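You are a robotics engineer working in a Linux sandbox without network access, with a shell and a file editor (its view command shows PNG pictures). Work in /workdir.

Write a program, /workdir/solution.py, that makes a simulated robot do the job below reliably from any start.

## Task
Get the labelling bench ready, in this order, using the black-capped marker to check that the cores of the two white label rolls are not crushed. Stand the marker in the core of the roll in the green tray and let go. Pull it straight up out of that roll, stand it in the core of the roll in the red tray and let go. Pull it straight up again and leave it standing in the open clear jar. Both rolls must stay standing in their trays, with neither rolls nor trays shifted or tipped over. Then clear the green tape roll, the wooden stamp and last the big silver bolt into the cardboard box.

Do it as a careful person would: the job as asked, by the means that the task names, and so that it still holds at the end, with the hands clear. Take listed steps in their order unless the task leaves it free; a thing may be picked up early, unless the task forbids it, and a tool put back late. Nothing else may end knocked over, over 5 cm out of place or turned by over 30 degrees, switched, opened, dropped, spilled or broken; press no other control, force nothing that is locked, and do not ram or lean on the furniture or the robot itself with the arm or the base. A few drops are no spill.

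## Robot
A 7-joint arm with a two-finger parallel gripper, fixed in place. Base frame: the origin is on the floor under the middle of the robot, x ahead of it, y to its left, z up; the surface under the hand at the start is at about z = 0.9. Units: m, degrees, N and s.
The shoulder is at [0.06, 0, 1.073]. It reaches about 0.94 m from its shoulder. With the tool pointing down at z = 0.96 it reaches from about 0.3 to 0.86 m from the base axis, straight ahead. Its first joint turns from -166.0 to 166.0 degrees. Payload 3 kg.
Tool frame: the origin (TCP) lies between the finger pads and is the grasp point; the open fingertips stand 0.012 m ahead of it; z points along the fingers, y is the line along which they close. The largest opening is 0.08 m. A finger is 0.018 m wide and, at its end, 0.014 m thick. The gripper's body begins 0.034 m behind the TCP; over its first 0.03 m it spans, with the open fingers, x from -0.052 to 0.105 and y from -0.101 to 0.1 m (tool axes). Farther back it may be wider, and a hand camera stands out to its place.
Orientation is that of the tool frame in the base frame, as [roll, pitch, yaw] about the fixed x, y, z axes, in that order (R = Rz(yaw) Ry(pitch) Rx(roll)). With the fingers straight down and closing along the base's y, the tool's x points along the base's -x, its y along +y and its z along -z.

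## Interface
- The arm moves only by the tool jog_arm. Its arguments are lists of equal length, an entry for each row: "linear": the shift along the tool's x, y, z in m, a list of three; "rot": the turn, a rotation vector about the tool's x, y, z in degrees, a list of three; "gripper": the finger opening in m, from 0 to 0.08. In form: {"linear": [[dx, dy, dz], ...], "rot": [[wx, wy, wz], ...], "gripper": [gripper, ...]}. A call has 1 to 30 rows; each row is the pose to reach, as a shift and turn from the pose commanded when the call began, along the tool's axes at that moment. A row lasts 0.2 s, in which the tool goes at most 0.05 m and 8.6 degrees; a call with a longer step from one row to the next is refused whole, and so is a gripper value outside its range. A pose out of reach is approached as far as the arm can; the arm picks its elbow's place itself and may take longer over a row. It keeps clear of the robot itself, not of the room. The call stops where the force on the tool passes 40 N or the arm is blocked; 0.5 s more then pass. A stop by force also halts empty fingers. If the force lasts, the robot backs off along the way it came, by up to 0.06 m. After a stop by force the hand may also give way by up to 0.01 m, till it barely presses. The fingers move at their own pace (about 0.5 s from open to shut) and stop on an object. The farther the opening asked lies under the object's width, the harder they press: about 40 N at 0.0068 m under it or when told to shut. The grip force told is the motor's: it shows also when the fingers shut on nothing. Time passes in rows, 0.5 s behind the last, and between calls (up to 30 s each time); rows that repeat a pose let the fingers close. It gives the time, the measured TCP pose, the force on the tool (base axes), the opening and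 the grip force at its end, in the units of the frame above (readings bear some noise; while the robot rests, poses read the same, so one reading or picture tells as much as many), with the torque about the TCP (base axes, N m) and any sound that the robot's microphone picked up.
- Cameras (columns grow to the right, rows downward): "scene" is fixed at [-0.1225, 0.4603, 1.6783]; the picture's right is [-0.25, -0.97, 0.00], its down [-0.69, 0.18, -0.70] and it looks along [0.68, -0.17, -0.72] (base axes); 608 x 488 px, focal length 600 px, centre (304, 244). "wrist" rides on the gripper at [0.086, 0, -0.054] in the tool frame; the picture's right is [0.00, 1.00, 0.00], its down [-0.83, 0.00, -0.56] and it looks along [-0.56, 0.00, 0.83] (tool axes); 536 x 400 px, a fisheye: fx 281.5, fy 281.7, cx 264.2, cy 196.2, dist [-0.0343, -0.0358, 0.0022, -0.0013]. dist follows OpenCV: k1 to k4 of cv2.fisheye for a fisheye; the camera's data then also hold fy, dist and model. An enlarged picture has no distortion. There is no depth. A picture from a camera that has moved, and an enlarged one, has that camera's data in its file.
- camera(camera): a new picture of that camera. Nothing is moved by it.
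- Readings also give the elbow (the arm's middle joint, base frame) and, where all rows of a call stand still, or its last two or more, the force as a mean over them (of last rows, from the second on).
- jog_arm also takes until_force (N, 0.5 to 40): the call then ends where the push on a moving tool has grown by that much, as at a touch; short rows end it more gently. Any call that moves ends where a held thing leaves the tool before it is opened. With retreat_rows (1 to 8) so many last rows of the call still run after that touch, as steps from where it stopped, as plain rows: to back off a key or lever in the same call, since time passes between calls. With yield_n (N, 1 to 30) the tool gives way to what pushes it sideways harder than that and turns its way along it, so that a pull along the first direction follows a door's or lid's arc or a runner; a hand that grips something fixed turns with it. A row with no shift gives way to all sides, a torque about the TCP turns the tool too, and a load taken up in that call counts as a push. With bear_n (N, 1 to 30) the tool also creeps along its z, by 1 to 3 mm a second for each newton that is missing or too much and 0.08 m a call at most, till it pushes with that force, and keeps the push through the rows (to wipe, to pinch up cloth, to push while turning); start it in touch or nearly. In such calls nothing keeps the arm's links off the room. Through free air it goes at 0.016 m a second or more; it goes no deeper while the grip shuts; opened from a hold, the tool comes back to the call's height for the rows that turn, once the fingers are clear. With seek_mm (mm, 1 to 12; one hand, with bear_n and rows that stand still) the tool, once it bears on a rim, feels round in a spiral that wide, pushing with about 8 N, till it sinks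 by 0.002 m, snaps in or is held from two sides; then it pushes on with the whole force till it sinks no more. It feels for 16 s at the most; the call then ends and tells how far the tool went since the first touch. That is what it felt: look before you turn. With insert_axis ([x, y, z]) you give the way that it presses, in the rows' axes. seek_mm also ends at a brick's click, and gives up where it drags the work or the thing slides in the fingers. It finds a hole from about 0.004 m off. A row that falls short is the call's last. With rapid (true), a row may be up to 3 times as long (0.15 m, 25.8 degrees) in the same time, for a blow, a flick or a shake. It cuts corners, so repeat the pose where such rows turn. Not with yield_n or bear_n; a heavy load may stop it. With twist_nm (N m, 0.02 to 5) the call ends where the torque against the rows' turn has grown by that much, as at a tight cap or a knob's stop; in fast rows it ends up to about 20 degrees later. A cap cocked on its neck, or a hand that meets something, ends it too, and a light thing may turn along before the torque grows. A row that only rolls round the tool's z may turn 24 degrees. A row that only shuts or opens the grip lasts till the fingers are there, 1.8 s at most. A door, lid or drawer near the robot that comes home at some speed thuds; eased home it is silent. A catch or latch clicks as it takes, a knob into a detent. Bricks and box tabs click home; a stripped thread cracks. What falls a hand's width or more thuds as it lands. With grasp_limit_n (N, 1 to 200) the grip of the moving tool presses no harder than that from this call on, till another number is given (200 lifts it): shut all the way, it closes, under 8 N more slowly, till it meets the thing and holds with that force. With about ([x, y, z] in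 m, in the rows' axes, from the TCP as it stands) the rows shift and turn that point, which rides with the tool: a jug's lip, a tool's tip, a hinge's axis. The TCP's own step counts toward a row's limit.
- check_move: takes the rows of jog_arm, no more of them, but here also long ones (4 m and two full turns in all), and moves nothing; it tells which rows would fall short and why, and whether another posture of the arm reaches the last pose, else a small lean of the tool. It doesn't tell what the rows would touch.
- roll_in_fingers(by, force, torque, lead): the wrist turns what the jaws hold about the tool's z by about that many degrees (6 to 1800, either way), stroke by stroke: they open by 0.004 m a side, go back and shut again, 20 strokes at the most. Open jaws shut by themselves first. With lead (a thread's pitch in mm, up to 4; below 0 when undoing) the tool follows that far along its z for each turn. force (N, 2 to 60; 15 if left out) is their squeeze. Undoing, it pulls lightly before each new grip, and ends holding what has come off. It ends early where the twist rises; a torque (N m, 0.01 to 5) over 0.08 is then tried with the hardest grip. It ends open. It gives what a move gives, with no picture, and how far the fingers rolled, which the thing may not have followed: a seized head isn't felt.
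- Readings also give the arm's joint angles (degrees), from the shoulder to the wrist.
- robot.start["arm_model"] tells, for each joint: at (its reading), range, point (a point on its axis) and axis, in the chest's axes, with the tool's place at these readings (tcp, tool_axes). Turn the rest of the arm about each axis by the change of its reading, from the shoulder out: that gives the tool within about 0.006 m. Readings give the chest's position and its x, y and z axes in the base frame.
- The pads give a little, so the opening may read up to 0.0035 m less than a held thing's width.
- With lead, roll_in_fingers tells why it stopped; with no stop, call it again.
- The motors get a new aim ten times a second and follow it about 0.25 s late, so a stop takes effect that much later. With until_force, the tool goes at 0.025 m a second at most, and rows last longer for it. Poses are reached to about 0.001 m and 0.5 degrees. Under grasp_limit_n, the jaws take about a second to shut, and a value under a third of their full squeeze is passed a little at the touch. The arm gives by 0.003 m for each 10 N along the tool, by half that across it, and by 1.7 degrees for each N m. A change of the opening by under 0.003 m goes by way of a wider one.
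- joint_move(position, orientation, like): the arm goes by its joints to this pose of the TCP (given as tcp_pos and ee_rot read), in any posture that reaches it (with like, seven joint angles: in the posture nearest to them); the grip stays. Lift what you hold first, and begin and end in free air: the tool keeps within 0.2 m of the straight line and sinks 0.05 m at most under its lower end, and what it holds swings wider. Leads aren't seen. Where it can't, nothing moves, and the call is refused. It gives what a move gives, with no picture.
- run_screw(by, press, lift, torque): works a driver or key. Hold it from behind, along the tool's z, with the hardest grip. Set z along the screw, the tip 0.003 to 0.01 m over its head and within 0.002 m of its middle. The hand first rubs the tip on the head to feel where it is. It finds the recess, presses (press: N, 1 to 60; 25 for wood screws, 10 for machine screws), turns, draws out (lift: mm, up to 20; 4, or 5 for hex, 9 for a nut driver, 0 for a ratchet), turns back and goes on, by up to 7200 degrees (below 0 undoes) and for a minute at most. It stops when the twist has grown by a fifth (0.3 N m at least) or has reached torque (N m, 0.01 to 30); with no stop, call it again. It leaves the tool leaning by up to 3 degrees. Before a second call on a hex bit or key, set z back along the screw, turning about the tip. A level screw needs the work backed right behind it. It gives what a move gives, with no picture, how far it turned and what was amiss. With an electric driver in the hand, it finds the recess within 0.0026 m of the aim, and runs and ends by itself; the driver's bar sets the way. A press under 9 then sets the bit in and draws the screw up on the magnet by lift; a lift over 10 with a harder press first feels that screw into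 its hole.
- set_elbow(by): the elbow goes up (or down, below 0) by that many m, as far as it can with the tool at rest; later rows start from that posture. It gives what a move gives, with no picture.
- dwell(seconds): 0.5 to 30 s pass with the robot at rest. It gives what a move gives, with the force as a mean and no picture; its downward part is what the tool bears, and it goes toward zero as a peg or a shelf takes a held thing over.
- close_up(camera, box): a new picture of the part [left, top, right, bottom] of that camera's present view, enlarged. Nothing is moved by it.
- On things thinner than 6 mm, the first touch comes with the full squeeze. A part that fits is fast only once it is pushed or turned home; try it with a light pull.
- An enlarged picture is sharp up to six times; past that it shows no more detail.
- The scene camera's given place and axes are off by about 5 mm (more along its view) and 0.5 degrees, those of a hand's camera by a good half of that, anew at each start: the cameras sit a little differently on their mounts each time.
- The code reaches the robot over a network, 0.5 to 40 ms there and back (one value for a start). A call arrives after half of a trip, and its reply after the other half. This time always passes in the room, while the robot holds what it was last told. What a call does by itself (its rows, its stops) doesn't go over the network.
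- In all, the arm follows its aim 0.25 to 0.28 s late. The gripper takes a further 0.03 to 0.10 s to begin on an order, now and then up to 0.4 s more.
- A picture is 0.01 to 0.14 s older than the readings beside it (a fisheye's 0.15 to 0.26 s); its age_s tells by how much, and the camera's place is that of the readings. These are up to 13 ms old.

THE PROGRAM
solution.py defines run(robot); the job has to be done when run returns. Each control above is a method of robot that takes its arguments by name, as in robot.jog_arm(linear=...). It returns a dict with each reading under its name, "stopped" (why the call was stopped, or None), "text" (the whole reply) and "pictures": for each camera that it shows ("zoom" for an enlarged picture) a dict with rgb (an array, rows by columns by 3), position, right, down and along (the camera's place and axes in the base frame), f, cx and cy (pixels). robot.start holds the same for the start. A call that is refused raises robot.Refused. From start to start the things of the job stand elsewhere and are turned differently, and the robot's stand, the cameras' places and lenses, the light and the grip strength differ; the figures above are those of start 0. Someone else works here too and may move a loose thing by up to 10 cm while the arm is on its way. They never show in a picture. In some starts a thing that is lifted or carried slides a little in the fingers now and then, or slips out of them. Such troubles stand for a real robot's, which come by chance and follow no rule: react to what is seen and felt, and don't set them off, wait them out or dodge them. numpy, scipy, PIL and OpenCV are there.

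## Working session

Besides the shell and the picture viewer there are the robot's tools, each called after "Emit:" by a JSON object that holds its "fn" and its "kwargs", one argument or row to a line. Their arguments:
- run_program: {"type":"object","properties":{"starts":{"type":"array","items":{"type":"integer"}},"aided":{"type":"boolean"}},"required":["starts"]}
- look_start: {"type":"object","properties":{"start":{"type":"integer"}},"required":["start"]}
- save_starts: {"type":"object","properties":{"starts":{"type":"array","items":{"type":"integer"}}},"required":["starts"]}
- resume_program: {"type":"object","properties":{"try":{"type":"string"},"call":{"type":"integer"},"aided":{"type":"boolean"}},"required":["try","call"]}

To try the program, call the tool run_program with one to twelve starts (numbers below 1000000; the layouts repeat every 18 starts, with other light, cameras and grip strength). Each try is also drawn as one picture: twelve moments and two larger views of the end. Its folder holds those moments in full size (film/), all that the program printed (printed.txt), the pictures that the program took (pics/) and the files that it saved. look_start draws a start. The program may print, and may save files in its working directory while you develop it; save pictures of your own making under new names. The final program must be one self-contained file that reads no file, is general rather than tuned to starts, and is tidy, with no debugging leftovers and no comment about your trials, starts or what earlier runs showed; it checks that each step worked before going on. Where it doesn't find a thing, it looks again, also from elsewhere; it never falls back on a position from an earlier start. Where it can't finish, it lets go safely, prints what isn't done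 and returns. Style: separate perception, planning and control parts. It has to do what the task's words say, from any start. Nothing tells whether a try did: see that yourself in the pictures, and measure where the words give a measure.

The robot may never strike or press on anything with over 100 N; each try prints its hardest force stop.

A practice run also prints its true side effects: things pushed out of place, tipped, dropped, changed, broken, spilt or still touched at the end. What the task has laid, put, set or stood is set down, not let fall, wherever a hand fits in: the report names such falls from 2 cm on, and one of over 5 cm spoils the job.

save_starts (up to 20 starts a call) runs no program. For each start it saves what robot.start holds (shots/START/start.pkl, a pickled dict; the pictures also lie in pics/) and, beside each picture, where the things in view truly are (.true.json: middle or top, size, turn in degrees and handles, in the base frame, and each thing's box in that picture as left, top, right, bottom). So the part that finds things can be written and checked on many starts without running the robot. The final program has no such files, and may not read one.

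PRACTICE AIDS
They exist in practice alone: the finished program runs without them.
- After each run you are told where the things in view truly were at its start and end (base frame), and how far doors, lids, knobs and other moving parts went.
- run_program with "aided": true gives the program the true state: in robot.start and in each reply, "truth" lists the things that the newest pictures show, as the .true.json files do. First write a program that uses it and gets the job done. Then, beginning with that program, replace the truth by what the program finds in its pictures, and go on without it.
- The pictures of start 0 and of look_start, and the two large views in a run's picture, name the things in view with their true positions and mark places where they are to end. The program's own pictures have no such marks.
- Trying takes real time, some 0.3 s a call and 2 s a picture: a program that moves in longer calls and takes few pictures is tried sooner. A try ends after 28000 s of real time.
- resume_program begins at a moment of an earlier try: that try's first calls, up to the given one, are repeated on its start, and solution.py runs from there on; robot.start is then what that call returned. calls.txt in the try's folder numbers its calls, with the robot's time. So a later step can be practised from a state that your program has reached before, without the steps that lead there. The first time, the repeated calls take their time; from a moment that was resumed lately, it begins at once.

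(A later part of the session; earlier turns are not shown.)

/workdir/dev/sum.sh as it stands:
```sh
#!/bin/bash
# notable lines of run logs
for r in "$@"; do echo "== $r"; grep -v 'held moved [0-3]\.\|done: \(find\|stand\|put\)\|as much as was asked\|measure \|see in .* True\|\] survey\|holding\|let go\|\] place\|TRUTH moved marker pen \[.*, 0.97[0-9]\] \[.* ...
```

Emit:
{"fn": "run_program", "kwargs": {
  "starts": [22,36,37,41,44,45,46,49,50,51,52,53],
  "aided": true
}}

```text
start 22: the program ran to its end; ended at 438 s after 248 calls; force stops 0; side effects: none; picture: runs/012_start22/film.png
truly, at the start (base frame, m): marker pen middle [0.31, 0.489, 0.909], turned 112.0 degrees; pass tray middle [0.233, 0.615, 0.914], turned -135.0 degrees; table stand middle [-0.923, -1.467, 0.37], turned -135.0 degrees; reject tray middle [0.134, 0.714, 0.914], turned -135.0 degrees; sample jar middle [0.048, 0.751, 0.941], turned -135.0 degrees; insulating tape middle [0.406, 0.402, 0.909], turned 5.0 degrees; cardboard box middle [0.513, 0.299, 0.944], turned 128.0 degrees; rubber stamp middle [0.484, 0.608, 0.939], turned 58.0 degrees; bolt middle [0.192, 0.391, 0.909], turned -36.0 degrees; label roll middle [0.233, 0.615, 0.933], turned -135.0 degrees; label roll middle [0.134, 0.714, 0.933], turned -135.0 degrees; cable tie middle [0.438, 0.221, 0.902], turned -42.0 degrees; cable tie middle [0.423, 0.206, 0.902], turned -45.0 degrees; cable tie middle [0.452, 0.236, 0.902], turned -39.0 degrees
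truly, at the end (base frame, m): marker pen middle [0.05, 0.749, 0.971], turned 81.0 degrees; pass tray middle [0.233, 0.615, 0.914], turned -135.0 degrees; table stand middle [-0.923, -1.467, 0.37], turned -135.0 degrees; reject tray middle [0.134, 0.714, 0.914], turned -135.0 degrees; sample jar middle [0.048, 0.751, 0.941], turned -135.0 degrees; insulating tape middle [0.526, 0.283, 0.913], turned 48.0 degrees; cardboard box middle [0.513, 0.299, 0.944], turned 128.0 degrees; rubber stamp middle [0.493, 0.322, 0.943], turned -135.0 degrees; bolt middle [0.526, 0.281, 0.932], turned -18.0 degrees; label roll middle [0.233, 0.615, 0.933], turned -135.0 degrees; label roll middle [0.134, 0.714, 0.933], turned -135.0 degrees; cable tie middle [0.452, 0.236, 0.902], turned -39.0 degrees; cable tie middle [0.438, 0.221, 0.902], turned -42.0 degrees; cable tie middle [0.423, 0.206, 0.902], turned -45.0 degrees; top right fixings cabinet drawer middle [0.742, 0.545, 1.132], slid to 0.0 (shut 0.0, open 0.125); middle right fixings cabinet drawer middle [0.742, 0.545, 1.035], slid to 0.0 (shut 0.0, open 0.125)
truly, parts that move: top left fixings cabinet drawer slides from 0 (shut) to 125 (open) mm: 0 at the start, 0 to 0 on the way, 0 at the end; top middle fixings cabinet drawer slides from 0 (shut) to 125 (open) mm: 0 at the start, 0 to 0 on the way, 0 at the end; top right fixings cabinet drawer slides from 0 (shut) to 125 (open) mm: 0 at the start, 0 to 0 on the way, 0 at the end; middle middle fixings cabinet drawer slides from 0 (shut) to 125 (open) mm: 0 at the start, 0 to 0 on the way, 0 at the end; middle right fixings cabinet drawer slides from 0 (shut) to 125 (open) mm: 0 at the start, 0 to 0 on the way, 0 at the end; print button slides from 0 (shut) to 2 (open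) mm: -0 at the start, -0 to -0 on the way, -0 at the end; printer lid turns from 0 (shut) to 105 (open) degrees: -0 at the start, -0 to -0 on the way, -0 at the end; middle left fixings cabinet drawer slides from 0 (shut) to 125 (open) mm: 0 at the start, 0 to 0 on the way, 0 at the end

start 36: the program ran to its end; ended at 752 s after 316 calls; force stops 0; side effects: none; picture: runs/012_start36/film.png
truly, at the start (base frame, m): marker pen middle [0.41, 0.31, 0.909], turned -132.0 degrees; pass tray middle [0.552, 0.438, 0.914], turned -135.0 degrees; table stand middle [-0.605, -1.644, 0.37], turned -135.0 degrees; reject tray middle [0.453, 0.537, 0.914], turned -135.0 degrees; sample jar middle [0.366, 0.574, 0.941], turned -135.0 degrees; insulating tape middle [0.575, 0.291, 0.909], turned -128.0 degrees; cardboard box middle [0.633, 0.149, 0.944], turned 57.0 degrees; rubber stamp middle [0.793, 0.226, 0.939], turned -44.0 degrees; bolt middle [0.674, 0.414, 0.909], turned -155.0 degrees; label roll middle [0.552, 0.438, 0.933], turned -135.0 degrees; label roll middle [0.453, 0.537, 0.933], turned -135.0 degrees
truly, at the end (base frame, m): marker pen middle [0.366, 0.573, 0.971], turned 45.0 degrees; pass tray middle [0.552, 0.438, 0.914], turned -135.0 degrees; table stand middle [-0.605, -1.644, 0.37], turned -135.0 degrees; reject tray middle [0.453, 0.537, 0.914], turned -135.0 degrees; sample jar middle [0.366, 0.574, 0.941], turned -135.0 degrees; insulating tape middle [0.649, 0.17, 0.913], turned -101.0 degrees; cardboard box middle [0.633, 0.149, 0.944], turned 57.0 degrees; rubber stamp middle [0.793, 0.226, 0.939], turned -44.0 degrees; bolt middle [0.674, 0.414, 0.909], turned -155.0 degrees; label roll middle [0.552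, 0.438, 0.933], turned -135.0 degrees; label roll middle [0.453, 0.537, 0.933], turned -135.0 degrees; cable tie middle [0.771, 0.06, 0.902], turned -39.0 degrees; cable tie middle [0.756, 0.045, 0.902], turned -42.0 degrees; cable tie middle [0.741, 0.03, 0.902], turned -45.0 degrees; top middle fixings cabinet drawer middle [0.969, 0.46, 1.132], slid to 0.0 (shut 0.0, open 0.125); middle middle fixings cabinet drawer middle [0.969, 0.46, 1.035], slid to 0.0 (shut 0.0, open 0.125)
truly, parts that move: print button slides from 0 (shut) to 2 (open) mm: -0 at the start, -0 to -0 on the way, -0 at the end; top middle fixings cabinet drawer slides from 0 (shut) to 125 (open) mm: 0 at the start, 0 to 0 on the way, 0 at the end; top left fixings cabinet drawer slides from 0 (shut) to 125 (open) mm: 0 at the start, 0 to 0 on the way, 0 at the end; printer lid turns from 0 (shut) to 105 (open) degrees: -0 at the start, -0 to -0 on the way, -0 at the end; middle left fixings cabinet drawer slides from 0 (shut) to 125 (open) mm: 0 at the start, 0 to 0 on the way, 0 at the end; bottom left fixings cabinet drawer slides from 0 (shut) to 125 (open) mm: 0 at the start, 0 to 0 on the way, 0 at the end; middle middle fixings cabinet drawer slides from 0 (shut) to 125 (open) mm: 0 at the start, 0 to 0 on the way, 0 at the end; middle right fixings cabinet drawer slides from 0 (shut) to 125 (open) mm: 0 at the start, 0 to 0 on the way, 0 at the end
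NOT done: put the stamp in the box
NOT done: put the bolt in the box

start 37: the program ran to its end; ended at 447 s after 252 calls; force stops 0; side effects: none; picture: runs/012_start37/film.png
truly, at the start (base frame, m): marker pen middle [0.452, -0.099, 0.909], turned -38.0 degrees; pass tray middle [0.6, -0.13, 0.914], turned 180.0 degrees; table stand middle [-1.69, -0.784, 0.37], turned 180.0 degrees; reject tray middle [0.6, 0.01, 0.914], turned 180.0 degrees; sample jar middle [0.565, 0.096, 0.941], turned 180.0 degrees; insulating tape middle [0.587, -0.385, 0.909], turned 179.0 degrees; cardboard box middle [0.443, -0.384, 0.944], turned -16.0 degrees; rubber stamp middle [0.733, -0.381, 0.939], turned 52.0 degrees; bolt middle [0.694, -0.252, 0.909], turned 165.0 degrees; label roll middle [0.6, -0.13, 0.933], turned 180.0 degrees; label roll middle [0.6, 0.01, 0.933], turned 180.0 degrees
truly, at the end (base frame, m): marker pen middle [0.565, 0.094, 0.971], turned -19.0 degrees; pass tray middle [0.6, -0.13, 0.914], turned 180.0 degrees; table stand middle [-1.69, -0.784, 0.37], turned 180.0 degrees; reject tray middle [0.6, 0.01, 0.914], turned 180.0 degrees; sample jar middle [0.565, 0.096, 0.941], turned 180.0 degrees; insulating tape middle [0.469, -0.393, 0.913], turned -50.0 degrees; cardboard box middle [0.443, -0.384, 0.944], turned -16.0 degrees; rubber stamp middle [0.415, -0.375, 0.943], turned 67.0 degrees; bolt middle [0.457, -0.396, 0.931], turned -166.0 degrees; label roll middle [0.6, -0.13, 0.933], turned 180.0 degrees; label roll middle [0.6, 0.01, 0.933], turned 180.0 degrees; cable tie middle [0.445, -0.553, 0.902], turned -90.0 degrees; cable tie middle [0.466, -0.553, 0.902], turned -87.0 degrees; cable tie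 middle [0.487, -0.553, 0.902], turned -84.0 degrees; jar lid middle [0.729, -0.051, 0.907], turned 4.0 degrees
truly, parts that move: print button slides from 0 (shut) to 2 (open) mm: -0 at the start, -0 to -0 on the way, -0 at the end; printer lid turns from 0 (shut) to 105 (open) degrees: -0 at the start, -0 to -0 on the way, -0 at the end; top left fixings cabinet drawer slides from 0 (shut) to 125 (open) mm: 0 at the start, 0 to 0 on the way, 0 at the end; top middle fixings cabinet drawer slides from 0 (shut) to 125 (open) mm: 0 at the start, 0 to 0 on the way, 0 at the end; top right fixings cabinet drawer slides from 0 (shut) to 125 (open) mm: 0 at the start, 0 to 0 on the way, 0 at the end; middle middle fixings cabinet drawer slides from 0 (shut) to 125 (open) mm: 0 at the start, 0 to 0 on the way, 0 at the end; middle left fixings cabinet drawer slides from 0 (shut) to 125 (open) mm: 0 at the start, 0 to 0 on the way, 0 at the end; bottom left fixings cabinet drawer slides from 0 (shut) to 125 (open) mm: 0 at the start, 0 to 0 on the way, 0 at the end

start 41: the program ran to its end; ended at 480 s after 263 calls; force stops 0; side effects: none; picture: runs/012_start41/film.png
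truly, at the start (base frame, m): marker pen middle [0.454, -0.11, 0.909], turned 12.0 degrees; pass tray middle [0.65, -0.08, 0.914], turned -180.0 degrees; reject tray middle [0.65, 0.06, 0.914], turned -180.0 degrees; sample jar middle [0.454, 0.106, 0.941], turned 1.0 degrees; insulating tape middle [0.691, -0.203, 0.909], turned 75.0 degrees; cardboard box middle [0.532, -0.331, 0.944], turned -20.0 degrees; rubber stamp middle [0.667, -0.492, 0.939], turned 118.0 degrees; bolt middle [0.519, -0.041, 0.909], turned 96.0 degrees; label roll middle [0.65, -0.08, 0.933], turned -180.0 degrees; label roll middle [0.65, 0.06, 0.933], turned -180.0 degrees; cable tie middle [0.495, -0.503, 0.902], turned -90.0 degrees; cable tie middle [0.516, -0.503, 0.902], turned -87.0 degrees; cable tie middle [0.537, -0.503, 0.902], turned -84.0 degrees
truly, at the end (base frame, m): marker pen middle [0.456, 0.107, 0.971], turned 87.0 degrees; pass tray middle [0.65, -0.08, 0.914], turned -180.0 degrees; table stand middle [-1.64, -0.735, 0.37], turned -180.0 degrees; reject tray middle [0.65, 0.06, 0.914], turned -180.0 degrees; sample jar middle [0.454, 0.106, 0.941], turned 1.0 degrees; insulating tape middle [0.555, -0.341, 0.913], turned 119.0 degrees; cardboard box middle [0.532, -0.331, 0.944], turned -20.0 degrees; rubber stamp middle [0.504, -0.321, 0.943], turned 71.0 degrees; bolt middle [0.554, -0.339, 0.93], turned -128.0 degrees; label roll middle [0.65, -0.08, 0.933], turned -180.0 degrees; label roll middle [0.65, 0.06, 0.933], turned -180.0 degrees; cable tie middle [0.537, -0.503, 0.902], turned -84.0 degrees; cable tie middle [0.516, -0.503, 0.902], turned -87.0 degrees; cable tie middle [0.495, -0.503, 0.902], turned -90.0 degrees; jar lid middle [0.779, -0.001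, 0.907], turned 4.0 degrees; top left fixings cabinet drawer middle [0.96, -0.231, 1.132], slid to 0.0 (shut 0.0, open 0.125)
truly, parts that move: print button slides from 0 (shut) to 2 (open) mm: -0 at the start, -0 to -0 on the way, -0 at the end; printer lid turns from 0 (shut) to 105 (open) degrees: -0 at the start, -0 to -0 on the way, -0 at the end; top middle fixings cabinet drawer slides from 0 (shut) to 125 (open) mm: 0 at the start, 0 to 0 on the way, 0 at the end; top left fixings cabinet drawer slides from 0 (shut) to 125 (open) mm: 0 at the start, 0 to 0 on the way, 0 at the end; top right fixings cabinet drawer slides from 0 (shut) to 125 (open) mm: 0 at the start, 0 to 0 on the way, 0 at the end; middle middle fixings cabinet drawer slides from 0 (shut) to 125 (open) mm: 0 at the start, 0 to 0 on the way, 0 at the end; middle left fixings cabinet drawer slides from 0 (shut) to 125 (open) mm: 0 at the start, 0 to 0 on the way, 0 at the end; bottom left fixings cabinet drawer slides from 0 (shut) to 125 (open) mm: 0 at the start, 0 to 0 on the way, 0 at the end

start 44: the program ran to its end; ended at 545 s after 310 calls; force stops 0; side effects: none; picture: runs/012_start44/film.png
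truly, at the start (base frame, m): marker pen middle [0.456, 0.265, 0.909], turned 9.0 degrees; pass tray middle [0.481, 0.438, 0.914], turned -135.0 degrees; table stand middle [-0.675, -1.644, 0.37], turned -135.0 degrees; reject tray middle [0.382, 0.537, 0.914], turned -135.0 degrees; sample jar middle [0.291, 0.37, 0.941], turned 19.0 degrees; insulating tape middle [0.747, 0.402, 0.909], turned 42.0 degrees; cardboard box middle [0.641, 0.235, 0.944], turned -138.0 degrees; rubber stamp middle [0.721, 0.12, 0.939], turned -94.0 degrees; bolt middle [0.484, 0.141, 0.909], turned -26.0 degrees; label roll middle [0.481, 0.438, 0.933], turned -135.0 degrees; label roll middle [0.382, 0.537, 0.933], turned -135.0 degrees; print button middle [0.299, 0.684, 0.976], slid to -0.0 (shut 0.0, open 0.002); jar lid middle [0.516, 0.586, 0.907], turned 49.0 degrees
truly, at the end (base frame, m): marker pen middle [0.292, 0.368, 0.971], turned 91.0 degrees; pass tray middle [0.481, 0.438, 0.914], turned -135.0 degrees; table stand middle [-0.675, -1.644, 0.37], turned -135.0 degrees; reject tray middle [0.382, 0.537, 0.914], turned -135.0 degrees; insulating tape middle [0.627, 0.222, 0.913], turned -60.0 degrees; cardboard box middle [0.641, 0.235, 0.944], turned -138.0 degrees; rubber stamp middle [0.668, 0.26, 0.943], turned -54.0 degrees; bolt middle [0.618, 0.231, 0.93], turned -167.0 degrees; label roll middle [0.481, 0.438, 0.933], turned -135.0 degrees; label roll middle [0.382, 0.537, 0.933], turned -135.0 degrees; cable tie middle [0.7, 0.06, 0.902], turned -39.0 degrees; cable tie middle [0.685, 0.045, 0.902], turned -42.0 degrees; cable tie middle [0.67, 0.03, 0.902], turned -45.0 degrees; top left fixings cabinet drawer middle [0.807, 0.551, 1.132], slid to 0.0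 (shut 0.0, open 0.125); top middle fixings cabinet drawer middle [0.898, 0.46, 1.132], slid to 0.0 (shut 0.0, open 0.125); middle left fixings cabinet drawer middle [0.807, 0.551, 1.035], slid to 0.0 (shut 0.0, open 0.125)
truly, parts that move: print button slides from 0 (shut) to 2 (open) mm: -0 at the start, -0 to -0 on the way, -0 at the end; printer lid turns from 0 (shut) to 105 (open) degrees: -0 at the start, -0 to -0 on the way, -0 at the end; top left fixings cabinet drawer slides from 0 (shut) to 125 (open) mm: 0 at the start, 0 to 0 on the way, 0 at the end; top middle fixings cabinet drawer slides from 0 (shut) to 125 (open) mm: 0 at the start, 0 to 0 on the way, 0 at the end; middle left fixings cabinet drawer slides from 0 (shut) to 125 (open) mm: 0 at the start, 0 to 0 on the way, 0 at the end; middle middle fixings cabinet drawer slides from 0 (shut) to 125 (open) mm: 0 at the start, 0 to 0 on the way, 0 at the end; top right fixings cabinet drawer slides from 0 (shut) to 125 (open) mm: 0 at the start, 0 to 0 on the way, 0 at the end; bottom left fixings cabinet drawer slides from 0 (shut) to 125 (open) mm: 0 at the start, 0 to 0 on the way, 0 at the end

start 45: the program ran to its end; ended at 467 s after 257 calls; force stops 0; side effects: none; picture: runs/012_start45/film.png
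truly, at the start (base frame, m): marker pen middle [0.516, 0.222, 0.909], turned -90.0 degrees; pass tray middle [0.516, 0.403, 0.914], turned -135.0 degrees; table stand middle [-0.64, -1.68, 0.37], turned -135.0 degrees; reject tray middle [0.417, 0.502, 0.914], turned -135.0 degrees; sample jar middle [0.352, 0.356, 0.941], turned -152.0 degrees; insulating tape middle [0.677, 0.407, 0.909], turned -163.0 degrees; cardboard box middle [0.861, 0.15, 0.944], turned -97.0 degrees; rubber stamp middle [0.692, 0.224, 0.939], turned -121.0 degrees; bolt middle [0.441, 0.156, 0.909], turned -58.0 degrees; label roll middle [0.516, 0.403, 0.933], turned -135.0 degrees; label roll middle [0.417, 0.502, 0.933], turned -135.0 degrees; print button middle [0.334, 0.649, 0.976], slid to -0.0 (shut 0.0, open 0.002); jar lid middle [0.551, 0.55, 0.907], turned 49.0 degrees
truly, at the end (base frame, m): marker pen middle [0.353, 0.355, 0.971], turned 77.0 degrees; pass tray middle [0.516, 0.403, 0.914], turned -135.0 degrees; table stand middle [-0.64, -1.68, 0.37], turned -135.0 degrees; sample jar middle [0.352, 0.356, 0.941], turned -152.0 degrees; insulating tape middle [0.86, 0.131, 0.913], turned 153.0 degrees; cardboard box middle [0.861, 0.15, 0.944], turned -97.0 degrees; rubber stamp middle [0.866, 0.188, 0.943], turned -8.0 degrees; bolt middle [0.853, 0.131, 0.931], turned 152.0 degrees; top right fixings cabinet drawer middle [1.025, 0.333, 1.132], slid to 0.0 (shut 0.0, open 0.125); middle right fixings cabinet drawer middle [1.025, 0.333, 1.035], slid to 0.0 (shut 0.0, open 0.125); cable tie middle [0.735, 0.024, 0.902], turned -39.0 degrees; top middle fixings cabinet drawer middle [0.933, 0.424, 1.132], slid to 0.0 (shut 0.0, open 0.125); small nut middle [1.026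, 0.334, 1.011], turned -135.0 degrees; middle middle fixings cabinet drawer middle [0.933, 0.424, 1.035], slid to 0.0 (shut 0.0, open 0.125); cable tie middle [0.721, 0.009, 0.902], turned -42.0 degrees; small bolt middle [0.933, 0.427, 1.012], turned -32.0 degrees
truly, parts that move: print button slides from 0 (shut) to 2 (open) mm: -0 at the start, -0 to -0 on the way, -0 at the end; printer lid turns from 0 (shut) to 105 (open) degrees: -0 at the start, -0 to -0 on the way, -0 at the end; top middle fixings cabinet drawer slides from 0 (shut) to 125 (open) mm: 0 at the start, 0 to 0 on the way, 0 at the end; top left fixings cabinet drawer slides from 0 (shut) to 125 (open) mm: 0 at the start, 0 to 0 on the way, 0 at the end; top right fixings cabinet drawer slides from 0 (shut) to 125 (open) mm: 0 at the start, 0 to 0 on the way, 0 at the end; middle middle fixings cabinet drawer slides from 0 (shut) to 125 (open) mm: 0 at the start, 0 to 0 on the way, 0 at the end; middle left fixings cabinet drawer slides from 0 (shut) to 125 (open) mm: 0 at the start, 0 to 0 on the way, 0 at the end; bottom left fixings cabinet drawer slides from 0 (shut) to 125 (open) mm: 0 at the start, 0 to 0 on the way, 0 at the end

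start 46: the program ran to its end; ended at 427 s after 127 calls; force stops 0; side effects: none; picture: runs/012_start46/film.png
truly, at the start (base frame, m): marker pen middle [0.366, 0.378, 0.909], turned 177.0 degrees; pass tray middle [0.551, 0.439, 0.914], turned -135.0 degrees; table stand middle [-0.604, -1.644, 0.37], turned -135.0 degrees; reject tray middle [0.452, 0.537, 0.914], turned -135.0 degrees; sample jar middle [0.254, 0.45, 0.941], turned -49.0 degrees; insulating tape middle [0.615, 0.562, 0.909], turned 112.0 degrees; cardboard box middle [0.693, 0.26, 0.944], turned -143.0 degrees; rubber stamp middle [0.745, 0.42, 0.939], turned 3.0 degrees; bolt middle [0.605, 0.328, 0.909], turned -153.0 degrees; label roll middle [0.551, 0.439, 0.933], turned -135.0 degrees; label roll middle [0.452, 0.537, 0.933], turned -135.0 degrees; ink pad middle [0.169, 0.622, 0.908], turned -135.0 degrees
truly, at the end (base frame, m): marker pen middle [0.366, 0.378, 0.909], turned 177.0 degrees; pass tray middle [0.551, 0.439, 0.914], turned -135.0 degrees; table stand middle [-0.604, -1.644, 0.37], turned -135.0 degrees; reject tray middle [0.452, 0.537, 0.914], turned -135.0 degrees; sample jar middle [0.254, 0.45, 0.941], turned -49.0 degrees; insulating tape middle [0.615, 0.562, 0.909], turned 112.0 degrees; cardboard box middle [0.693, 0.26, 0.944], turned -143.0 degrees; rubber stamp middle [0.745, 0.42, 0.939], turned 3.0 degrees; bolt middle [0.605, 0.328, 0.909], turned -153.0 degrees; label roll middle [0.551, 0.439, 0.933], turned -135.0 degrees; label roll middle [0.452, 0.537, 0.933], turned -135.0 degrees
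truly, parts that move: print button slides from 0 (shut) to 2 (open) mm: -0 at the start, -0 to -0 on the way, -0 at the end; printer lid turns from 0 (shut) to 105 (open) degrees: -0 at the start, -0 to -0 on the way, -0 at the end
NOT done: find the things on the bench
NOT done: stand the marker in the green roll
NOT done: stand the marker in the red roll
NOT done: stand the marker in the jar
NOT done: put the tape in the box
NOT done: put the stamp in the box
NOT done: put the bolt in the box

start 49: the program ran to its end; ended at 528 s after 303 calls; force stops 0; side effects: none; picture: runs/012_start49/film.png
truly, at the start (base frame, m): marker pen middle [0.402, 0.274, 0.909], turned 149.0 degrees; pass tray middle [0.587, 0.403, 0.914], turned -135.0 degrees; table stand middle [-0.569, -1.679, 0.37], turned -135.0 degrees; reject tray middle [0.488, 0.502, 0.914], turned -135.0 degrees; sample jar middle [0.402, 0.539, 0.941], turned -135.0 degrees; insulating tape middle [0.573, 0.112, 0.909], turned -56.0 degrees; cardboard box middle [0.78, 0.218, 0.944], turned 156.0 degrees; rubber stamp middle [0.901, 0.129, 0.939], turned 161.0 degrees; bolt middle [0.504, 0.336, 0.909], turned 42.0 degrees; label roll middle [0.587, 0.403, 0.933], turned -135.0 degrees; label roll middle [0.488, 0.502, 0.933], turned -135.0 degrees
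truly, at the end (base frame, m): marker pen middle [0.405, 0.537, 0.971], turned 76.0 degrees; pass tray middle [0.587, 0.403, 0.914], turned -135.0 degrees; table stand middle [-0.569, -1.679, 0.37], turned -135.0 degrees; reject tray middle [0.488, 0.502, 0.914], turned -135.0 degrees; sample jar middle [0.402, 0.539, 0.941], turned -135.0 degrees; insulating tape middle [0.759, 0.229, 0.913], turned -168.0 degrees; cardboard box middle [0.78, 0.218, 0.944], turned 156.0 degrees; rubber stamp middle [0.805, 0.205, 0.943], turned -110.0 degrees; bolt middle [0.765, 0.248, 0.929], turned -169.0 degrees; label roll middle [0.585, 0.403, 0.933], turned -135.0 degrees; label roll middle [0.488, 0.502, 0.933], turned -135.0 degrees; cable tie middle [0.806, 0.024, 0.902], turned -39.0 degrees; cable tie middle [0.791, 0.009, 0.902], turned -42.0 degrees; cable tie middle [0.776, -0.006, 0.902], turned -45.0 degrees; top left fixings cabinet drawer middle [0.913, 0.516, 1.132], slid to 0.0 (shut 0.0, open 0.125); top middle fixings cabinet drawer middle [1.004, 0.424, 1.132], slid to 0.0 (shut 0.0, open 0.125)
truly, parts that move: print button slides from 0 (shut) to 2 (open) mm: -0 at the start, -0 to -0 on the way, -0 at the end; top left fixings cabinet drawer slides from 0 (shut) to 125 (open) mm: 0 at the start, 0 to 0 on the way, 0 at the end; top middle fixings cabinet drawer slides from 0 (shut) to 125 (open) mm: 0 at the start, 0 to 0 on the way, 0 at the end; printer lid turns from 0 (shut) to 105 (open) degrees: -0 at the start, -0 to -0 on the way, -0 at the end; middle left fixings cabinet drawer slides from 0 (shut) to 125 (open) mm: 0 at the start, 0 to 0 on the way, 0 at the end; bottom left fixings cabinet drawer slides from 0 (shut) to 125 (open) mm: 0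 at the start, 0 to 0 on the way, 0 at the end; right workbench drawer slides from 0 (shut) to 415 (open) mm: 0 at the start, 0 to 0 on the way, 0 at the end; middle middle fixings cabinet drawer slides from 0 (shut) to 125 (open) mm: 0 at the start, 0 to 0 on the way, 0 at the end

start 50: the program ran to its end; ended at 582 s after 295 calls; force stops 0; side effects: none; picture: runs/012_start50/film.png
truly, at the start (base frame, m): marker pen middle [0.409, 0.313, 0.909], turned -76.0 degrees; pass tray middle [0.552, 0.438, 0.914], turned -135.0 degrees; table stand middle [-0.605, -1.644, 0.37], turned -135.0 degrees; reject tray middle [0.453, 0.537, 0.914], turned -135.0 degrees; sample jar middle [0.366, 0.574, 0.941], turned -135.0 degrees; insulating tape middle [0.581, 0.313, 0.909], turned -66.0 degrees; cardboard box middle [0.86, 0.167, 0.944], turned 70.0 degrees; rubber stamp middle [0.713, 0.313, 0.939], turned -42.0 degrees; bolt middle [0.666, 0.163, 0.909], turned -128.0 degrees; label roll middle [0.552, 0.438, 0.933], turned -135.0 degrees; label roll middle [0.453, 0.537, 0.933], turned -135.0 degrees
truly, at the end (base frame, m): marker pen middle [0.369, 0.574, 0.971], turned 100.0 degrees; pass tray middle [0.552, 0.438, 0.914], turned -135.0 degrees; table stand middle [-0.605, -1.644, 0.37], turned -135.0 degrees; reject tray middle [0.453, 0.537, 0.914], turned -135.0 degrees; sample jar middle [0.366, 0.574, 0.941], turned -135.0 degrees; insulating tape middle [0.853, 0.15, 0.913], turned -111.0 degrees; cardboard box middle [0.86, 0.167, 0.944], turned 70.0 degrees; rubber stamp middle [0.849, 0.158, 0.962], turned -85.0 degrees; bolt middle [0.873, 0.193, 0.913], turned -19.0 degrees; label roll middle [0.552, 0.438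, 0.933], turned -135.0 degrees; label roll middle [0.453, 0.537, 0.933], turned -135.0 degrees; cable tie middle [0.771, 0.06, 0.902], turned -39.0 degrees; cable tie middle [0.756, 0.045, 0.902], turned -42.0 degrees; cable tie middle [0.741, 0.03, 0.902], turned -45.0 degrees; top right fixings cabinet drawer middle [1.06, 0.368, 1.132], slid to 0.0 (shut 0.0, open 0.125); top middle fixings cabinet drawer middle [0.969, 0.46, 1.132], slid to 0.0 (shut 0.0, open 0.125)
truly, parts that move: print button slides from 0 (shut) to 2 (open) mm: -0 at the start, -0 to -0 on the way, -0 at the end; top middle fixings cabinet drawer slides from 0 (shut) to 125 (open) mm: 0 at the start, 0 to 0 on the way, 0 at the end; top left fixings cabinet drawer slides from 0 (shut) to 125 (open) mm: 0 at the start, 0 to 0 on the way, 0 at the end; printer lid turns from 0 (shut) to 105 (open) degrees: -0 at the start, -0 to -0 on the way, -0 at the end; middle left fixings cabinet drawer slides from 0 (shut) to 125 (open) mm: 0 at the start, 0 to 0 on the way, 0 at the end; bottom left fixings cabinet drawer slides from 0 (shut) to 125 (open) mm: 0 at the start, 0 to 0 on the way, 0 at the end; middle middle fixings cabinet drawer slides from 0 (shut) to 125 (open) mm: 0 at the start, 0 to 0 on the way, 0 at the end; middle right fixings cabinet drawer slides from 0 (shut) to 125 (open) mm: 0 at the start, 0 to 0 on the way, 0 at the end

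start 51: the program ran to its end; ended at 510 s after 278 calls; force stops 0; side effects: none; picture: runs/012_start51/film.png
truly, at the start (base frame, m): marker pen middle [0.371, 0.206, 0.909], turned -20.0 degrees; pass tray middle [0.516, 0.332, 0.914], turned -135.0 degrees; table stand middle [-0.64, -1.75, 0.37], turned -135.0 degrees; reject tray middle [0.417, 0.431, 0.914], turned -135.0 degrees; sample jar middle [0.222, 0.358, 0.941], turned -165.0 degrees; insulating tape middle [0.788, 0.175, 0.909], turned -101.0 degrees; cardboard box middle [0.588, 0.156, 0.944], turned -106.0 degrees; rubber stamp middle [0.607, 0.401, 0.939], turned -83.0 degrees; bolt middle [0.59, -0.027, 0.909], turned -157.0 degrees; label roll middle [0.516, 0.332, 0.933], turned -135.0 degrees; label roll middle [0.417, 0.431, 0.933], turned -135.0 degrees; print button middle [0.334, 0.578, 0.976], slid to -0.0 (shut 0.0, open 0.002)
truly, at the end (base frame, m): marker pen middle [0.224, 0.359, 0.971], turned 94.0 degrees; pass tray middle [0.516, 0.332, 0.914], turned -135.0 degrees; table stand middle [-0.64, -1.75, 0.37], turned -135.0 degrees; reject tray middle [0.417, 0.431, 0.914], turned -135.0 degrees; sample jar middle [0.222, 0.358, 0.941], turned -165.0 degrees; insulating tape middle [0.593, 0.175, 0.913], turned 19.0 degrees; cardboard box middle [0.588, 0.156, 0.944], turned -106.0 degrees; rubber stamp middle [0.58, 0.124, 0.943], turned -8.0 degrees; bolt middle [0.6, 0.176, 0.931], turned 14.0 degrees; label roll middle [0.516, 0.332, 0.933], turned -135.0 degrees; label roll middle [0.417, 0.431, 0.933], turned -135.0 degrees; right workbench drawer middle [0.553, 0.229, 0.778], slid to 0.0 (shut 0.0, open 0.415); cable tie middle [0.735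, -0.046, 0.902], turned -39.0 degrees; cable tie middle [0.721, -0.062, 0.902], turned -42.0 degrees; jar lid middle [0.551, 0.48, 0.907], turned 49.0 degrees; cable tie middle [0.706, -0.076, 0.902], turned -45.0 degrees
truly, parts that move: print button slides from 0 (shut) to 2 (open) mm: -0 at the start, -0 to -0 on the way, -0 at the end; printer lid turns from 0 (shut) to 105 (open) degrees: -0 at the start, -0 to -0 on the way, -0 at the end; top left fixings cabinet drawer slides from 0 (shut) to 125 (open) mm: 0 at the start, 0 to 0 on the way, 0 at the end; top middle fixings cabinet drawer slides from 0 (shut) to 125 (open) mm: 0 at the start, 0 to 0 on the way, 0 at the end; middle left fixings cabinet drawer slides from 0 (shut) to 125 (open) mm: 0 at the start, 0 to 0 on the way, 0 at the end; middle middle fixings cabinet drawer slides from 0 (shut) to 125 (open) mm: 0 at the start, 0 to 0 on the way, 0 at the end; top right fixings cabinet drawer slides from 0 (shut) to 125 (open) mm: 0 at the start, 0 to 0 on the way, 0 at the end; right workbench drawer slides from 0 (shut) to 415 (open) mm: 0 at the start, 0 to 0 on the way, 0 at the end

start 52: the program ran to its end; ended at 493 s after 275 calls; force stops 0; side effects: none; picture: runs/012_start52/film.png
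truly, at the start (base frame, m): marker pen middle [0.332, 0.308, 0.909], turned -150.0 degrees; pass tray middle [0.516, 0.332, 0.914], turned -135.0 degrees; table stand middle [-0.64, -1.75, 0.37], turned -135.0 degrees; reject tray middle [0.417, 0.431, 0.914], turned -135.0 degrees; sample jar middle [0.228, 0.346, 0.941], turned -81.0 degrees; insulating tape middle [0.82, 0.201, 0.909], turned 77.0 degrees; cardboard box middle [0.581, 0.134, 0.944], turned 122.0 degrees; rubber stamp middle [0.765, 0.088, 0.939], turned 118.0 degrees; bolt middle [0.429, 0.241, 0.909], turned -99.0 degrees; label roll middle [0.516, 0.332, 0.933], turned -135.0 degrees; label roll middle [0.417, 0.431, 0.933], turned -135.0 degrees; cable tie middle [0.706, -0.076, 0.902], turned -45.0 degrees; cable tie middle [0.721, -0.062, 0.902], turned -42.0 degrees; cable tie middle [0.735, -0.046, 0.902], turned -39.0 degrees
truly, at the end (base frame, m): marker pen middle [0.229, 0.345, 0.971], turned 77.0 degrees; pass tray middle [0.516, 0.332, 0.914], turned -135.0 degrees; table stand middle [-0.64, -1.75, 0.37], turned -135.0 degrees; reject tray middle [0.417, 0.431, 0.914], turned -135.0 degrees; sample jar middle [0.228, 0.346, 0.941], turned -81.0 degrees; insulating tape middle [0.594, 0.118, 0.913], turned 49.0 degrees; cardboard box middle [0.581, 0.134, 0.944], turned 122.0 degrees; rubber stamp middle [0.563, 0.164, 0.943], turned -149.0 degrees; bolt middle [0.605, 0.114, 0.927], turned -27.0 degrees; label roll middle [0.516, 0.332, 0.933], turned -135.0 degrees; label roll middle [0.417, 0.431, 0.933], turned -135.0 degrees; cable tie middle [0.735, -0.046, 0.902], turned -39.0 degrees; cable tie middle [0.721, -0.062, 0.902], turned -42.0 degrees; cable tie middle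 [0.706, -0.076, 0.902], turned -45.0 degrees; jar lid middle [0.551, 0.48, 0.907], turned 49.0 degrees; top left fixings cabinet drawer middle [0.842, 0.445, 1.132], slid to 0.0 (shut 0.0, open 0.125)
truly, parts that move: print button slides from 0 (shut) to 2 (open) mm: -0 at the start, -0 to -0 on the way, -0 at the end; printer lid turns from 0 (shut) to 105 (open) degrees: -0 at the start, -0 to -0 on the way, -0 at the end; top left fixings cabinet drawer slides from 0 (shut) to 125 (open) mm: 0 at the start, 0 to 0 on the way, 0 at the end; top middle fixings cabinet drawer slides from 0 (shut) to 125 (open) mm: 0 at the start, 0 to 0 on the way, 0 at the end; top right fixings cabinet drawer slides from 0 (shut) to 125 (open) mm: 0 at the start, 0 to 0 on the way, 0 at the end; middle middle fixings cabinet drawer slides from 0 (shut) to 125 (open) mm: 0 at the start, 0 to 0 on the way, 0 at the end; middle left fixings cabinet drawer slides from 0 (shut) to 125 (open) mm: 0 at the start, 0 to 0 on the way, 0 at the end; bottom left fixings cabinet drawer slides from 0 (shut) to 125 (open) mm: 0 at the start, 0 to 0 on the way, 0 at the end

start 53: the program ran to its end; ended at 504 s after 289 calls; force stops 0; side effects: none; picture: runs/012_start53/film.png
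truly, at the start (base frame, m): marker pen middle [0.433, 0.252, 0.909], turned 64.0 degrees; pass tray middle [0.516, 0.403, 0.914], turned -135.0 degrees; table stand middle [-0.64, -1.679, 0.37], turned -135.0 degrees; reject tray middle [0.417, 0.502, 0.914], turned -135.0 degrees; sample jar middle [0.375, 0.325, 0.941], turned -138.0 degrees; insulating tape middle [0.786, 0.267, 0.909], turned 25.0 degrees; cardboard box middle [0.781, 0.091, 0.944], turned -44.0 degrees; rubber stamp middle [0.628, 0.199, 0.939], turned 129.0 degrees; bolt middle [0.63, 0.357, 0.909], turned 21.0 degrees; label roll middle [0.516, 0.403, 0.933], turned -135.0 degrees; label roll middle [0.417, 0.502, 0.933], turned -135.0 degrees
truly, at the end (base frame, m): marker pen middle [0.376, 0.322, 0.971], turned 56.0 degrees; pass tray middle [0.516, 0.403, 0.914], turned -135.0 degrees; table stand middle [-0.64, -1.679, 0.37], turned -135.0 degrees; reject tray middle [0.417, 0.502, 0.914], turned -135.0 degrees; sample jar middle [0.375, 0.325, 0.941], turned -139.0 degrees; insulating tape middle [0.798, 0.073, 0.913], turned 23.0 degrees; cardboard box middle [0.781, 0.091, 0.944], turned -44.0 degrees; rubber stamp middle [0.758, 0.113, 0.943], turned -126.0 degrees; bolt middle [0.798, 0.076, 0.932], turned 179.0 degrees; label roll middle [0.516, 0.403, 0.933], turned -135.0 degrees; label roll middle [0.417, 0.502, 0.933], turned -135.0 degrees; cable tie middle [0.735, 0.024, 0.902], turned -39.0 degrees; cable tie middle [0.721, 0.009, 0.902], turned -42.0 degrees; cable tie middle [0.706, -0.006, 0.902], turned -45.0 degrees; top right fixings cabinet drawer middle [1.025, 0.333, 1.132], slid to 0.0 (shut 0.0, open 0.125); top middle fixings cabinet drawer middle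 [0.933, 0.424, 1.132], slid to 0.0 (shut 0.0, open 0.125)
truly, parts that move: print button slides from 0 (shut) to 2 (open) mm: -0 at the start, -0 to -0 on the way, -0 at the end; printer lid turns from 0 (shut) to 105 (open) degrees: -0 at the start, -0 to -0 on the way, -0 at the end; top middle fixings cabinet drawer slides from 0 (shut) to 125 (open) mm: 0 at the start, 0 to 0 on the way, 0 at the end; top left fixings cabinet drawer slides from 0 (shut) to 125 (open) mm: 0 at the start, 0 to 0 on the way, 0 at the end; top right fixings cabinet drawer slides from 0 (shut) to 125 (open) mm: 0 at the start, 0 to 0 on the way, 0 at the end; middle middle fixings cabinet drawer slides from 0 (shut) to 125 (open) mm: 0 at the start, 0 to 0 on the way, 0 at the end; middle left fixings cabinet drawer slides from 0 (shut) to 125 (open) mm: 0 at the start, 0 to 0 on the way, 0 at the end; bottom left fixings cabinet drawer slides from 0 (shut) to 125 (open) mm: 0 at the start, 0 to 0 on the way, 0 at the end
```

```bash
cd /workdir; W=170 dev/sum.sh runs/012_* | grep -v "changed [0-9]\{4\}"; grep -h changed runs/012_*/log.txt | awk '{print $4}' | tr '\n' ' '
```

```text
== runs/012_start22
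real 722s cpu 80s
== runs/012_start36
[44 128s] SETBACK the marker has slipped out of the fingers
[46 134s] FIND AGAIN marker
[53 153s] NEARBY True marker:1.5,-1.7,1.5 m0.83 [-0.65 -0.76  0.  ] 0
[193 364s] TRUTH moved insulating tape [0.575, 0.291, 0.909] [0.575, 0.289, 0.91] -130.0 0
[203 380s] TRUTH moved insulating tape [0.649, 0.17, 0.95] [0.649, 0.17, 0.913] -101.0 0
[230 462s] SETBACK the stamp does not stay in place
[248 512s] SETBACK the stamp does not stay in place
[269 579s] SETBACK the stamp does not stay in place
[271 583s] SETBACK there is no free way to a viewpoint
[291 661s] SETBACK the stamp does not stay in place
[312 722s] SETBACK the stamp does not stay in place
[314 726s] SETBACK there is no free way to a viewpoint
real 1084s cpu 187s
[316 752s] NOT done: put the stamp in the box
[316 752s] NOT done: put the bolt in the box
== runs/012_start37
[162 297s] TRUTH moved insulating tape [0.587, -0.385, 0.909] [0.585, -0.385, 0.91] 175.0 0
[174 322s] TRUTH moved insulating tape [0.469, -0.393, 0.95] [0.469, -0.393, 0.913] -50.0 0
real 709s cpu 80s
== runs/012_start41
[35 115s] TRUTH moved marker pen [0.454, -0.11, 0.909] [0.474, -0.159, 0.908] 11.0 35
[41 120s] SETBACK the marker is no longer under the fingers
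[46 130s] TRACKED 55mm marker:2.8,1.0,1.8 m0.81
real 754s cpu 90s
== runs/012_start44
[264 464s] SETBACK the bolt has slipped out of the fingers
[273 486s] NEARBY True bolt:1.0,-1.2,-1.5 m0.76 [-0.9   0.43  0.  ] 0
real 844s cpu 97s
== runs/012_start45
[179 315s] TRUTH moved insulating tape [0.86, 0.131, 0.95] [0.861, 0.131, 0.913] 154.0 0
[214 390s] TRUTH moved rubber stamp [0.865, 0.188, 0.971] [0.866, 0.188, 0.943] -8.0 0
real 759s cpu 94s
== runs/012_start46
[16 70s] SETBACK a move fell short (out of reach)
[17 71s] SETBACK a move was refused: it found no way there; nothing moved
[33 127s] SETBACK a move fell short (out of reach)
[34 128s] SETBACK a move was refused: it found no way there; nothing moved
[50 187s] SETBACK a move fell short (out of reach)
[51 188s] SETBACK a move was refused: it found no way there; nothing moved
[67 248s] SETBACK a move fell short (out of reach)
[68 249s] SETBACK a move was refused: it found no way there; nothing moved
[84 307s] SETBACK a move fell short (out of reach)
[85 308s] SETBACK a move was refused: it found no way there; nothing moved
[101 368s] SETBACK a move fell short (out of reach)
[102 369s] SETBACK a move was refused: it found no way there; nothing moved
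[118 425s] SETBACK a move fell short (out of reach)
[119 426s] SETBACK a move was refused: it found no way there; nothing moved
real 734s cpu 197s
[120 427s] NOT done: find the things on the bench
[120 427s] NOT done: stand the marker in the green roll
[120 427s] NOT done: stand the marker in the red roll
[120 427s] NOT done: stand the marker in the jar
[120 427s] NOT done: put the tape in the box
[120 427s] NOT done: put the stamp in the box
[120 427s] NOT done: put the bolt in the box
== runs/012_start49
[87 186s] held moved 6.2 [ 28.1   0.1 111.7] [-0.259  0.014 -0.966] marker:-1.0,2.2,2.1 m0.94 90
[119 230s] held moved 4.1 [ 29.1   1.6 109.2] [-0.257  0.006 -0.966] marker:-1.3,1.7,2.4 m0.95 90
[225 419s] TRUTH moved bolt [0.504, 0.336, 0.909] [0.5, 0.281, 0.909] 23.0 0
[231 424s] SETBACK the bolt is no longer under the fingers
[236 433s] TRACKED 54mm bolt:2.3,2.2,-0.4 m0.77
[256 457s] SETBACK the bolt has slipped out of the fingers
[264 472s] NEARBY True bolt:4.9,-0.2,2.6 m0.80 [0.96 0.29 0.  ] 119
[301 525s] changed 968
real 820s cpu 88s
== runs/012_start50
[167 295s] TRUTH moved insulating tape [0.581, 0.313, 0.909] [0.58, 0.314, 0.91] -66.0 0
[206 375s] FIND AGAIN box
[213 392s] NEARBY True box:-1.2,0.7,1.8 m0.85 [0. 0. 1.] 0
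[214 396s] SETBACK a move fell short (out of reach)
[224 434s] SETBACK the stamp met something on its way into the box
[226 442s] SETBACK a move was refused: it found no way there; nothing moved
[258 518s] SETBACK the fingers closed to 0.018 m, not on the bolt
real 957s cpu 137s
== runs/012_start51
[173 321s] TRUTH moved insulating tape [0.593, 0.175, 0.95] [0.593, 0.175, 0.913] 19.0 0
[205 383s] TRACKED 9mm box:0.6,0.3,1.0 m0.88
[208 389s] SETBACK the box does not stay in place
[218 409s] SETBACK the box does not stay in place
real 846s cpu 97s
== runs/012_start52
[273 491s] changed 925
real 784s cpu 93s
== runs/012_start53
[187 320s] TRUTH moved insulating tape [0.798, 0.072, 0.95] [0.798, 0.073, 0.913] 23.0 0
[232 405s] TRUTH moved bolt [0.63, 0.357, 0.909] [0.693, 0.357, 0.909] 21.0 0
[233 406s] TRUTH moved bolt [0.693, 0.357, 0.909] [0.698, 0.357, 0.909] 21.0 0
[234 408s] SETBACK the bolt is no longer under the fingers
[240 422s] TRACKED 74mm bolt:0.9,1.7,-1.0 m0.70
[254 438s] TRUTH moved bolt [0.698, 0.357, 0.909] [0.697, 0.359, 0.909] 21.0 0
[266 457s] SETBACK the box does not stay in place
[271 472s] TRACKED 24mm box:0.6,-0.0,2.0 m0.85
real 815s cpu 95s
jog_arm jog_arm jog_arm 4297 2962 jog_arm 1516 jog_arm jog_arm jog_arm 3823 jog_arm jog_arm jog_arm 3302 jog_arm 3189 jog_arm 1126 jog_arm jog_arm jog_arm 3445 jog_arm 3107 jog_arm 1058 jog_arm jog_arm jog_arm 5643 jog_arm 2092 jog_arm jog_arm 1257 jog_arm jog_arm jog_arm 4697 2190 jog_arm 1384 jog_arm jog_arm jog_arm 4610 2822 jog_arm jog_arm 968 jog_arm jog_arm jog_arm 4695 jog_arm jog_arm 2962 jog_arm jog_arm jog_arm 1381 jog_arm jog_arm jog_arm 3979 jog_arm 3068 jog_arm 1310 jog_arm jog_arm jog_arm 5667 jog_arm 2331 jog_arm 925 jog_arm jog_arm jog_arm 4350 jog_arm 7320 6847 
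```

```bash
cd /workdir; sed -n '/^\[20[0-9] /,/^\[25[0-9] /p' runs/012_start36/log.txt | cut -c1-200; head -3 runs/012_start36/log.txt | cut -c1-420; echo; sed -n 10,19p runs/012_start46/calls.txt | cut -c1-200; sed -n '/^\[19[0-9] /,/^\[26[0-9] /p' runs/012_start50/log.txt | cut -c1-200
```

```text
[202 380s] let go tape p[0.6368 0.1502 0.9585] yaw149 lean0 q[ 20  16  -5 115   2  49  44] w0.015 [0.1, 1.2, -0.9] low z 0.9421
[203 380s] TRUTH moved insulating tape [0.649, 0.17, 0.95] [0.649, 0.17, 0.913] -101.0 0
[209 394s] measure box:0.3,-0.6,1.9 m0.92
[209 394s] changed 3823
[209 394s] done: put the tape in the box
[214 404s] measure stamp:0.8,0.1,1.6 m0.87
[218 418s] measure stamp:0.1,-0.7,1.6 m0.67
[222 433s] measure stamp:0.2,-0.5,1.6 m0.92
[226 448s] measure stamp:0.2,-0.8,1.6 m0.67
[230 462s] measure stamp:0.5,-0.2,1.6 m0.92
[230 462s] SETBACK the stamp does not stay in place
[235 470s] measure stamp:0.8,0.3,1.6 m0.87
[239 483s] measure stamp:0.3,-0.3,1.6 m0.66
[242 492s] measure stamp:0.6,-0.0,1.6 m0.88
[245 502s] measure stamp:0.2,-0.5,1.6 m0.66
[248 512s] measure stamp:0.5,-0.1,1.6 m0.88
[248 512s] SETBACK the stamp does not stay in place
[253 522s] measure stamp:1.1,0.2,1.6 m0.88
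[24 81s] survey [0.8 0.7 3.7] [-0.27  0.01  0.03] 0.9019 green tray:0.0,0.3,1.9 m0.85 | red tray:-2.1,3.2,1.9 m0.85 | green roll:-0.3,-0.3,18.9 m0.67 | red roll:-0.2,-0.5,18.9 m0.80 | jar:1.0,-0.1,2.4 m0.67 | box:1.7,-0.2,1.9 m0.91 | marker:-0.5,-3.6,1.5 m0.66 | tape:0.2,-0.6,2.4 m0.73 | stamp:0.9,0.2,1.6 m0.80 | bolt:1.7,-0.5,-1.1 m0.84
[24 81s] done: find the things on the bench
[28 103s] measure marker:1.1,-1.7,1.5 m0.87

10 29.2 s jog_arm
11 30.2 s dwell
12 30.2 s camera
13 37.0 s jog_arm
14 38.0 s dwell
15 38.1 s camera
16 70.1 s jog_arm
17 71.4 s jog_arm
18 73.6 s jog_arm
19 74.7 s dwell
[191 357s] measure stamp:0.3,-0.9,1.5 m0.81
[202 369s] holding stamp p[0.7136 0.3137 0.9601] yaw14 lean19 q[  13   30   14  100  -19   34 -155] w0.0305
[206 375s] FIND AGAIN box
[213 392s] NEARBY True box:-1.2,0.7,1.8 m0.85 [0. 0. 1.] 0
[213 392s] measure box:-1.2,0.7,1.8 m0.85
[213 392s] place stamp 0.0264 8.9
[214 396s] SETBACK a move fell short (out of reach)
[219 424s] measure box:-1.1,0.3,1.8 m0.85
[219 424s] place stamp 0.0051 27.8
[224 434s] STOP jog_arm stopped in row 23: the force on the tool changed by as much as was asked; t [0.8683, 0.1559, 0.9834] [0.1, -0.2, 0.5]
[224 434s] SETBACK the stamp met something on its way into the box
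[226 442s] SETBACK a move was refused: it found no way there; nothing moved
[229 458s] measure box:-0.9,0.4,1.8 m0.86
[229 458s] place stamp 0.0136 29.1
[232 465s] STOP jog_arm stopped in row 3: the force on the tool changed by as much as was asked; th [0.85, 0.1576, 0.9836] [0.3, -0.3, -0.3]
[232 465s] let go stamp p[0.85   0.1576 0.9836] yaw-30 lean19 q[  52   84  -94   62   81   78 -161] w0.0302 [0.3, -0.3, -0.3] low z 0.9252
[238 471s] measure box:0.3,0.4,1.8 m0.90
[238 471s] changed 2962
[238 471s] done: put the stamp in the box
[245 490s] measure bolt:1.7,1.5,-1.2 m0.80
[248 505s] measure bolt:3.6,4.4,-1.2 m0.79
[255 515s] STOP jog_arm stopped in row 11: the force on the tool changed by as much as was asked; t [0.6762, 0.175, 0.9138] [-0.7, -0.2, 0.0]
[258 518s] SETBACK the fingers closed to 0.018 m, not on the bolt
[264 528s] measure bolt:1.5,1.7,-1.2 m0.79
```

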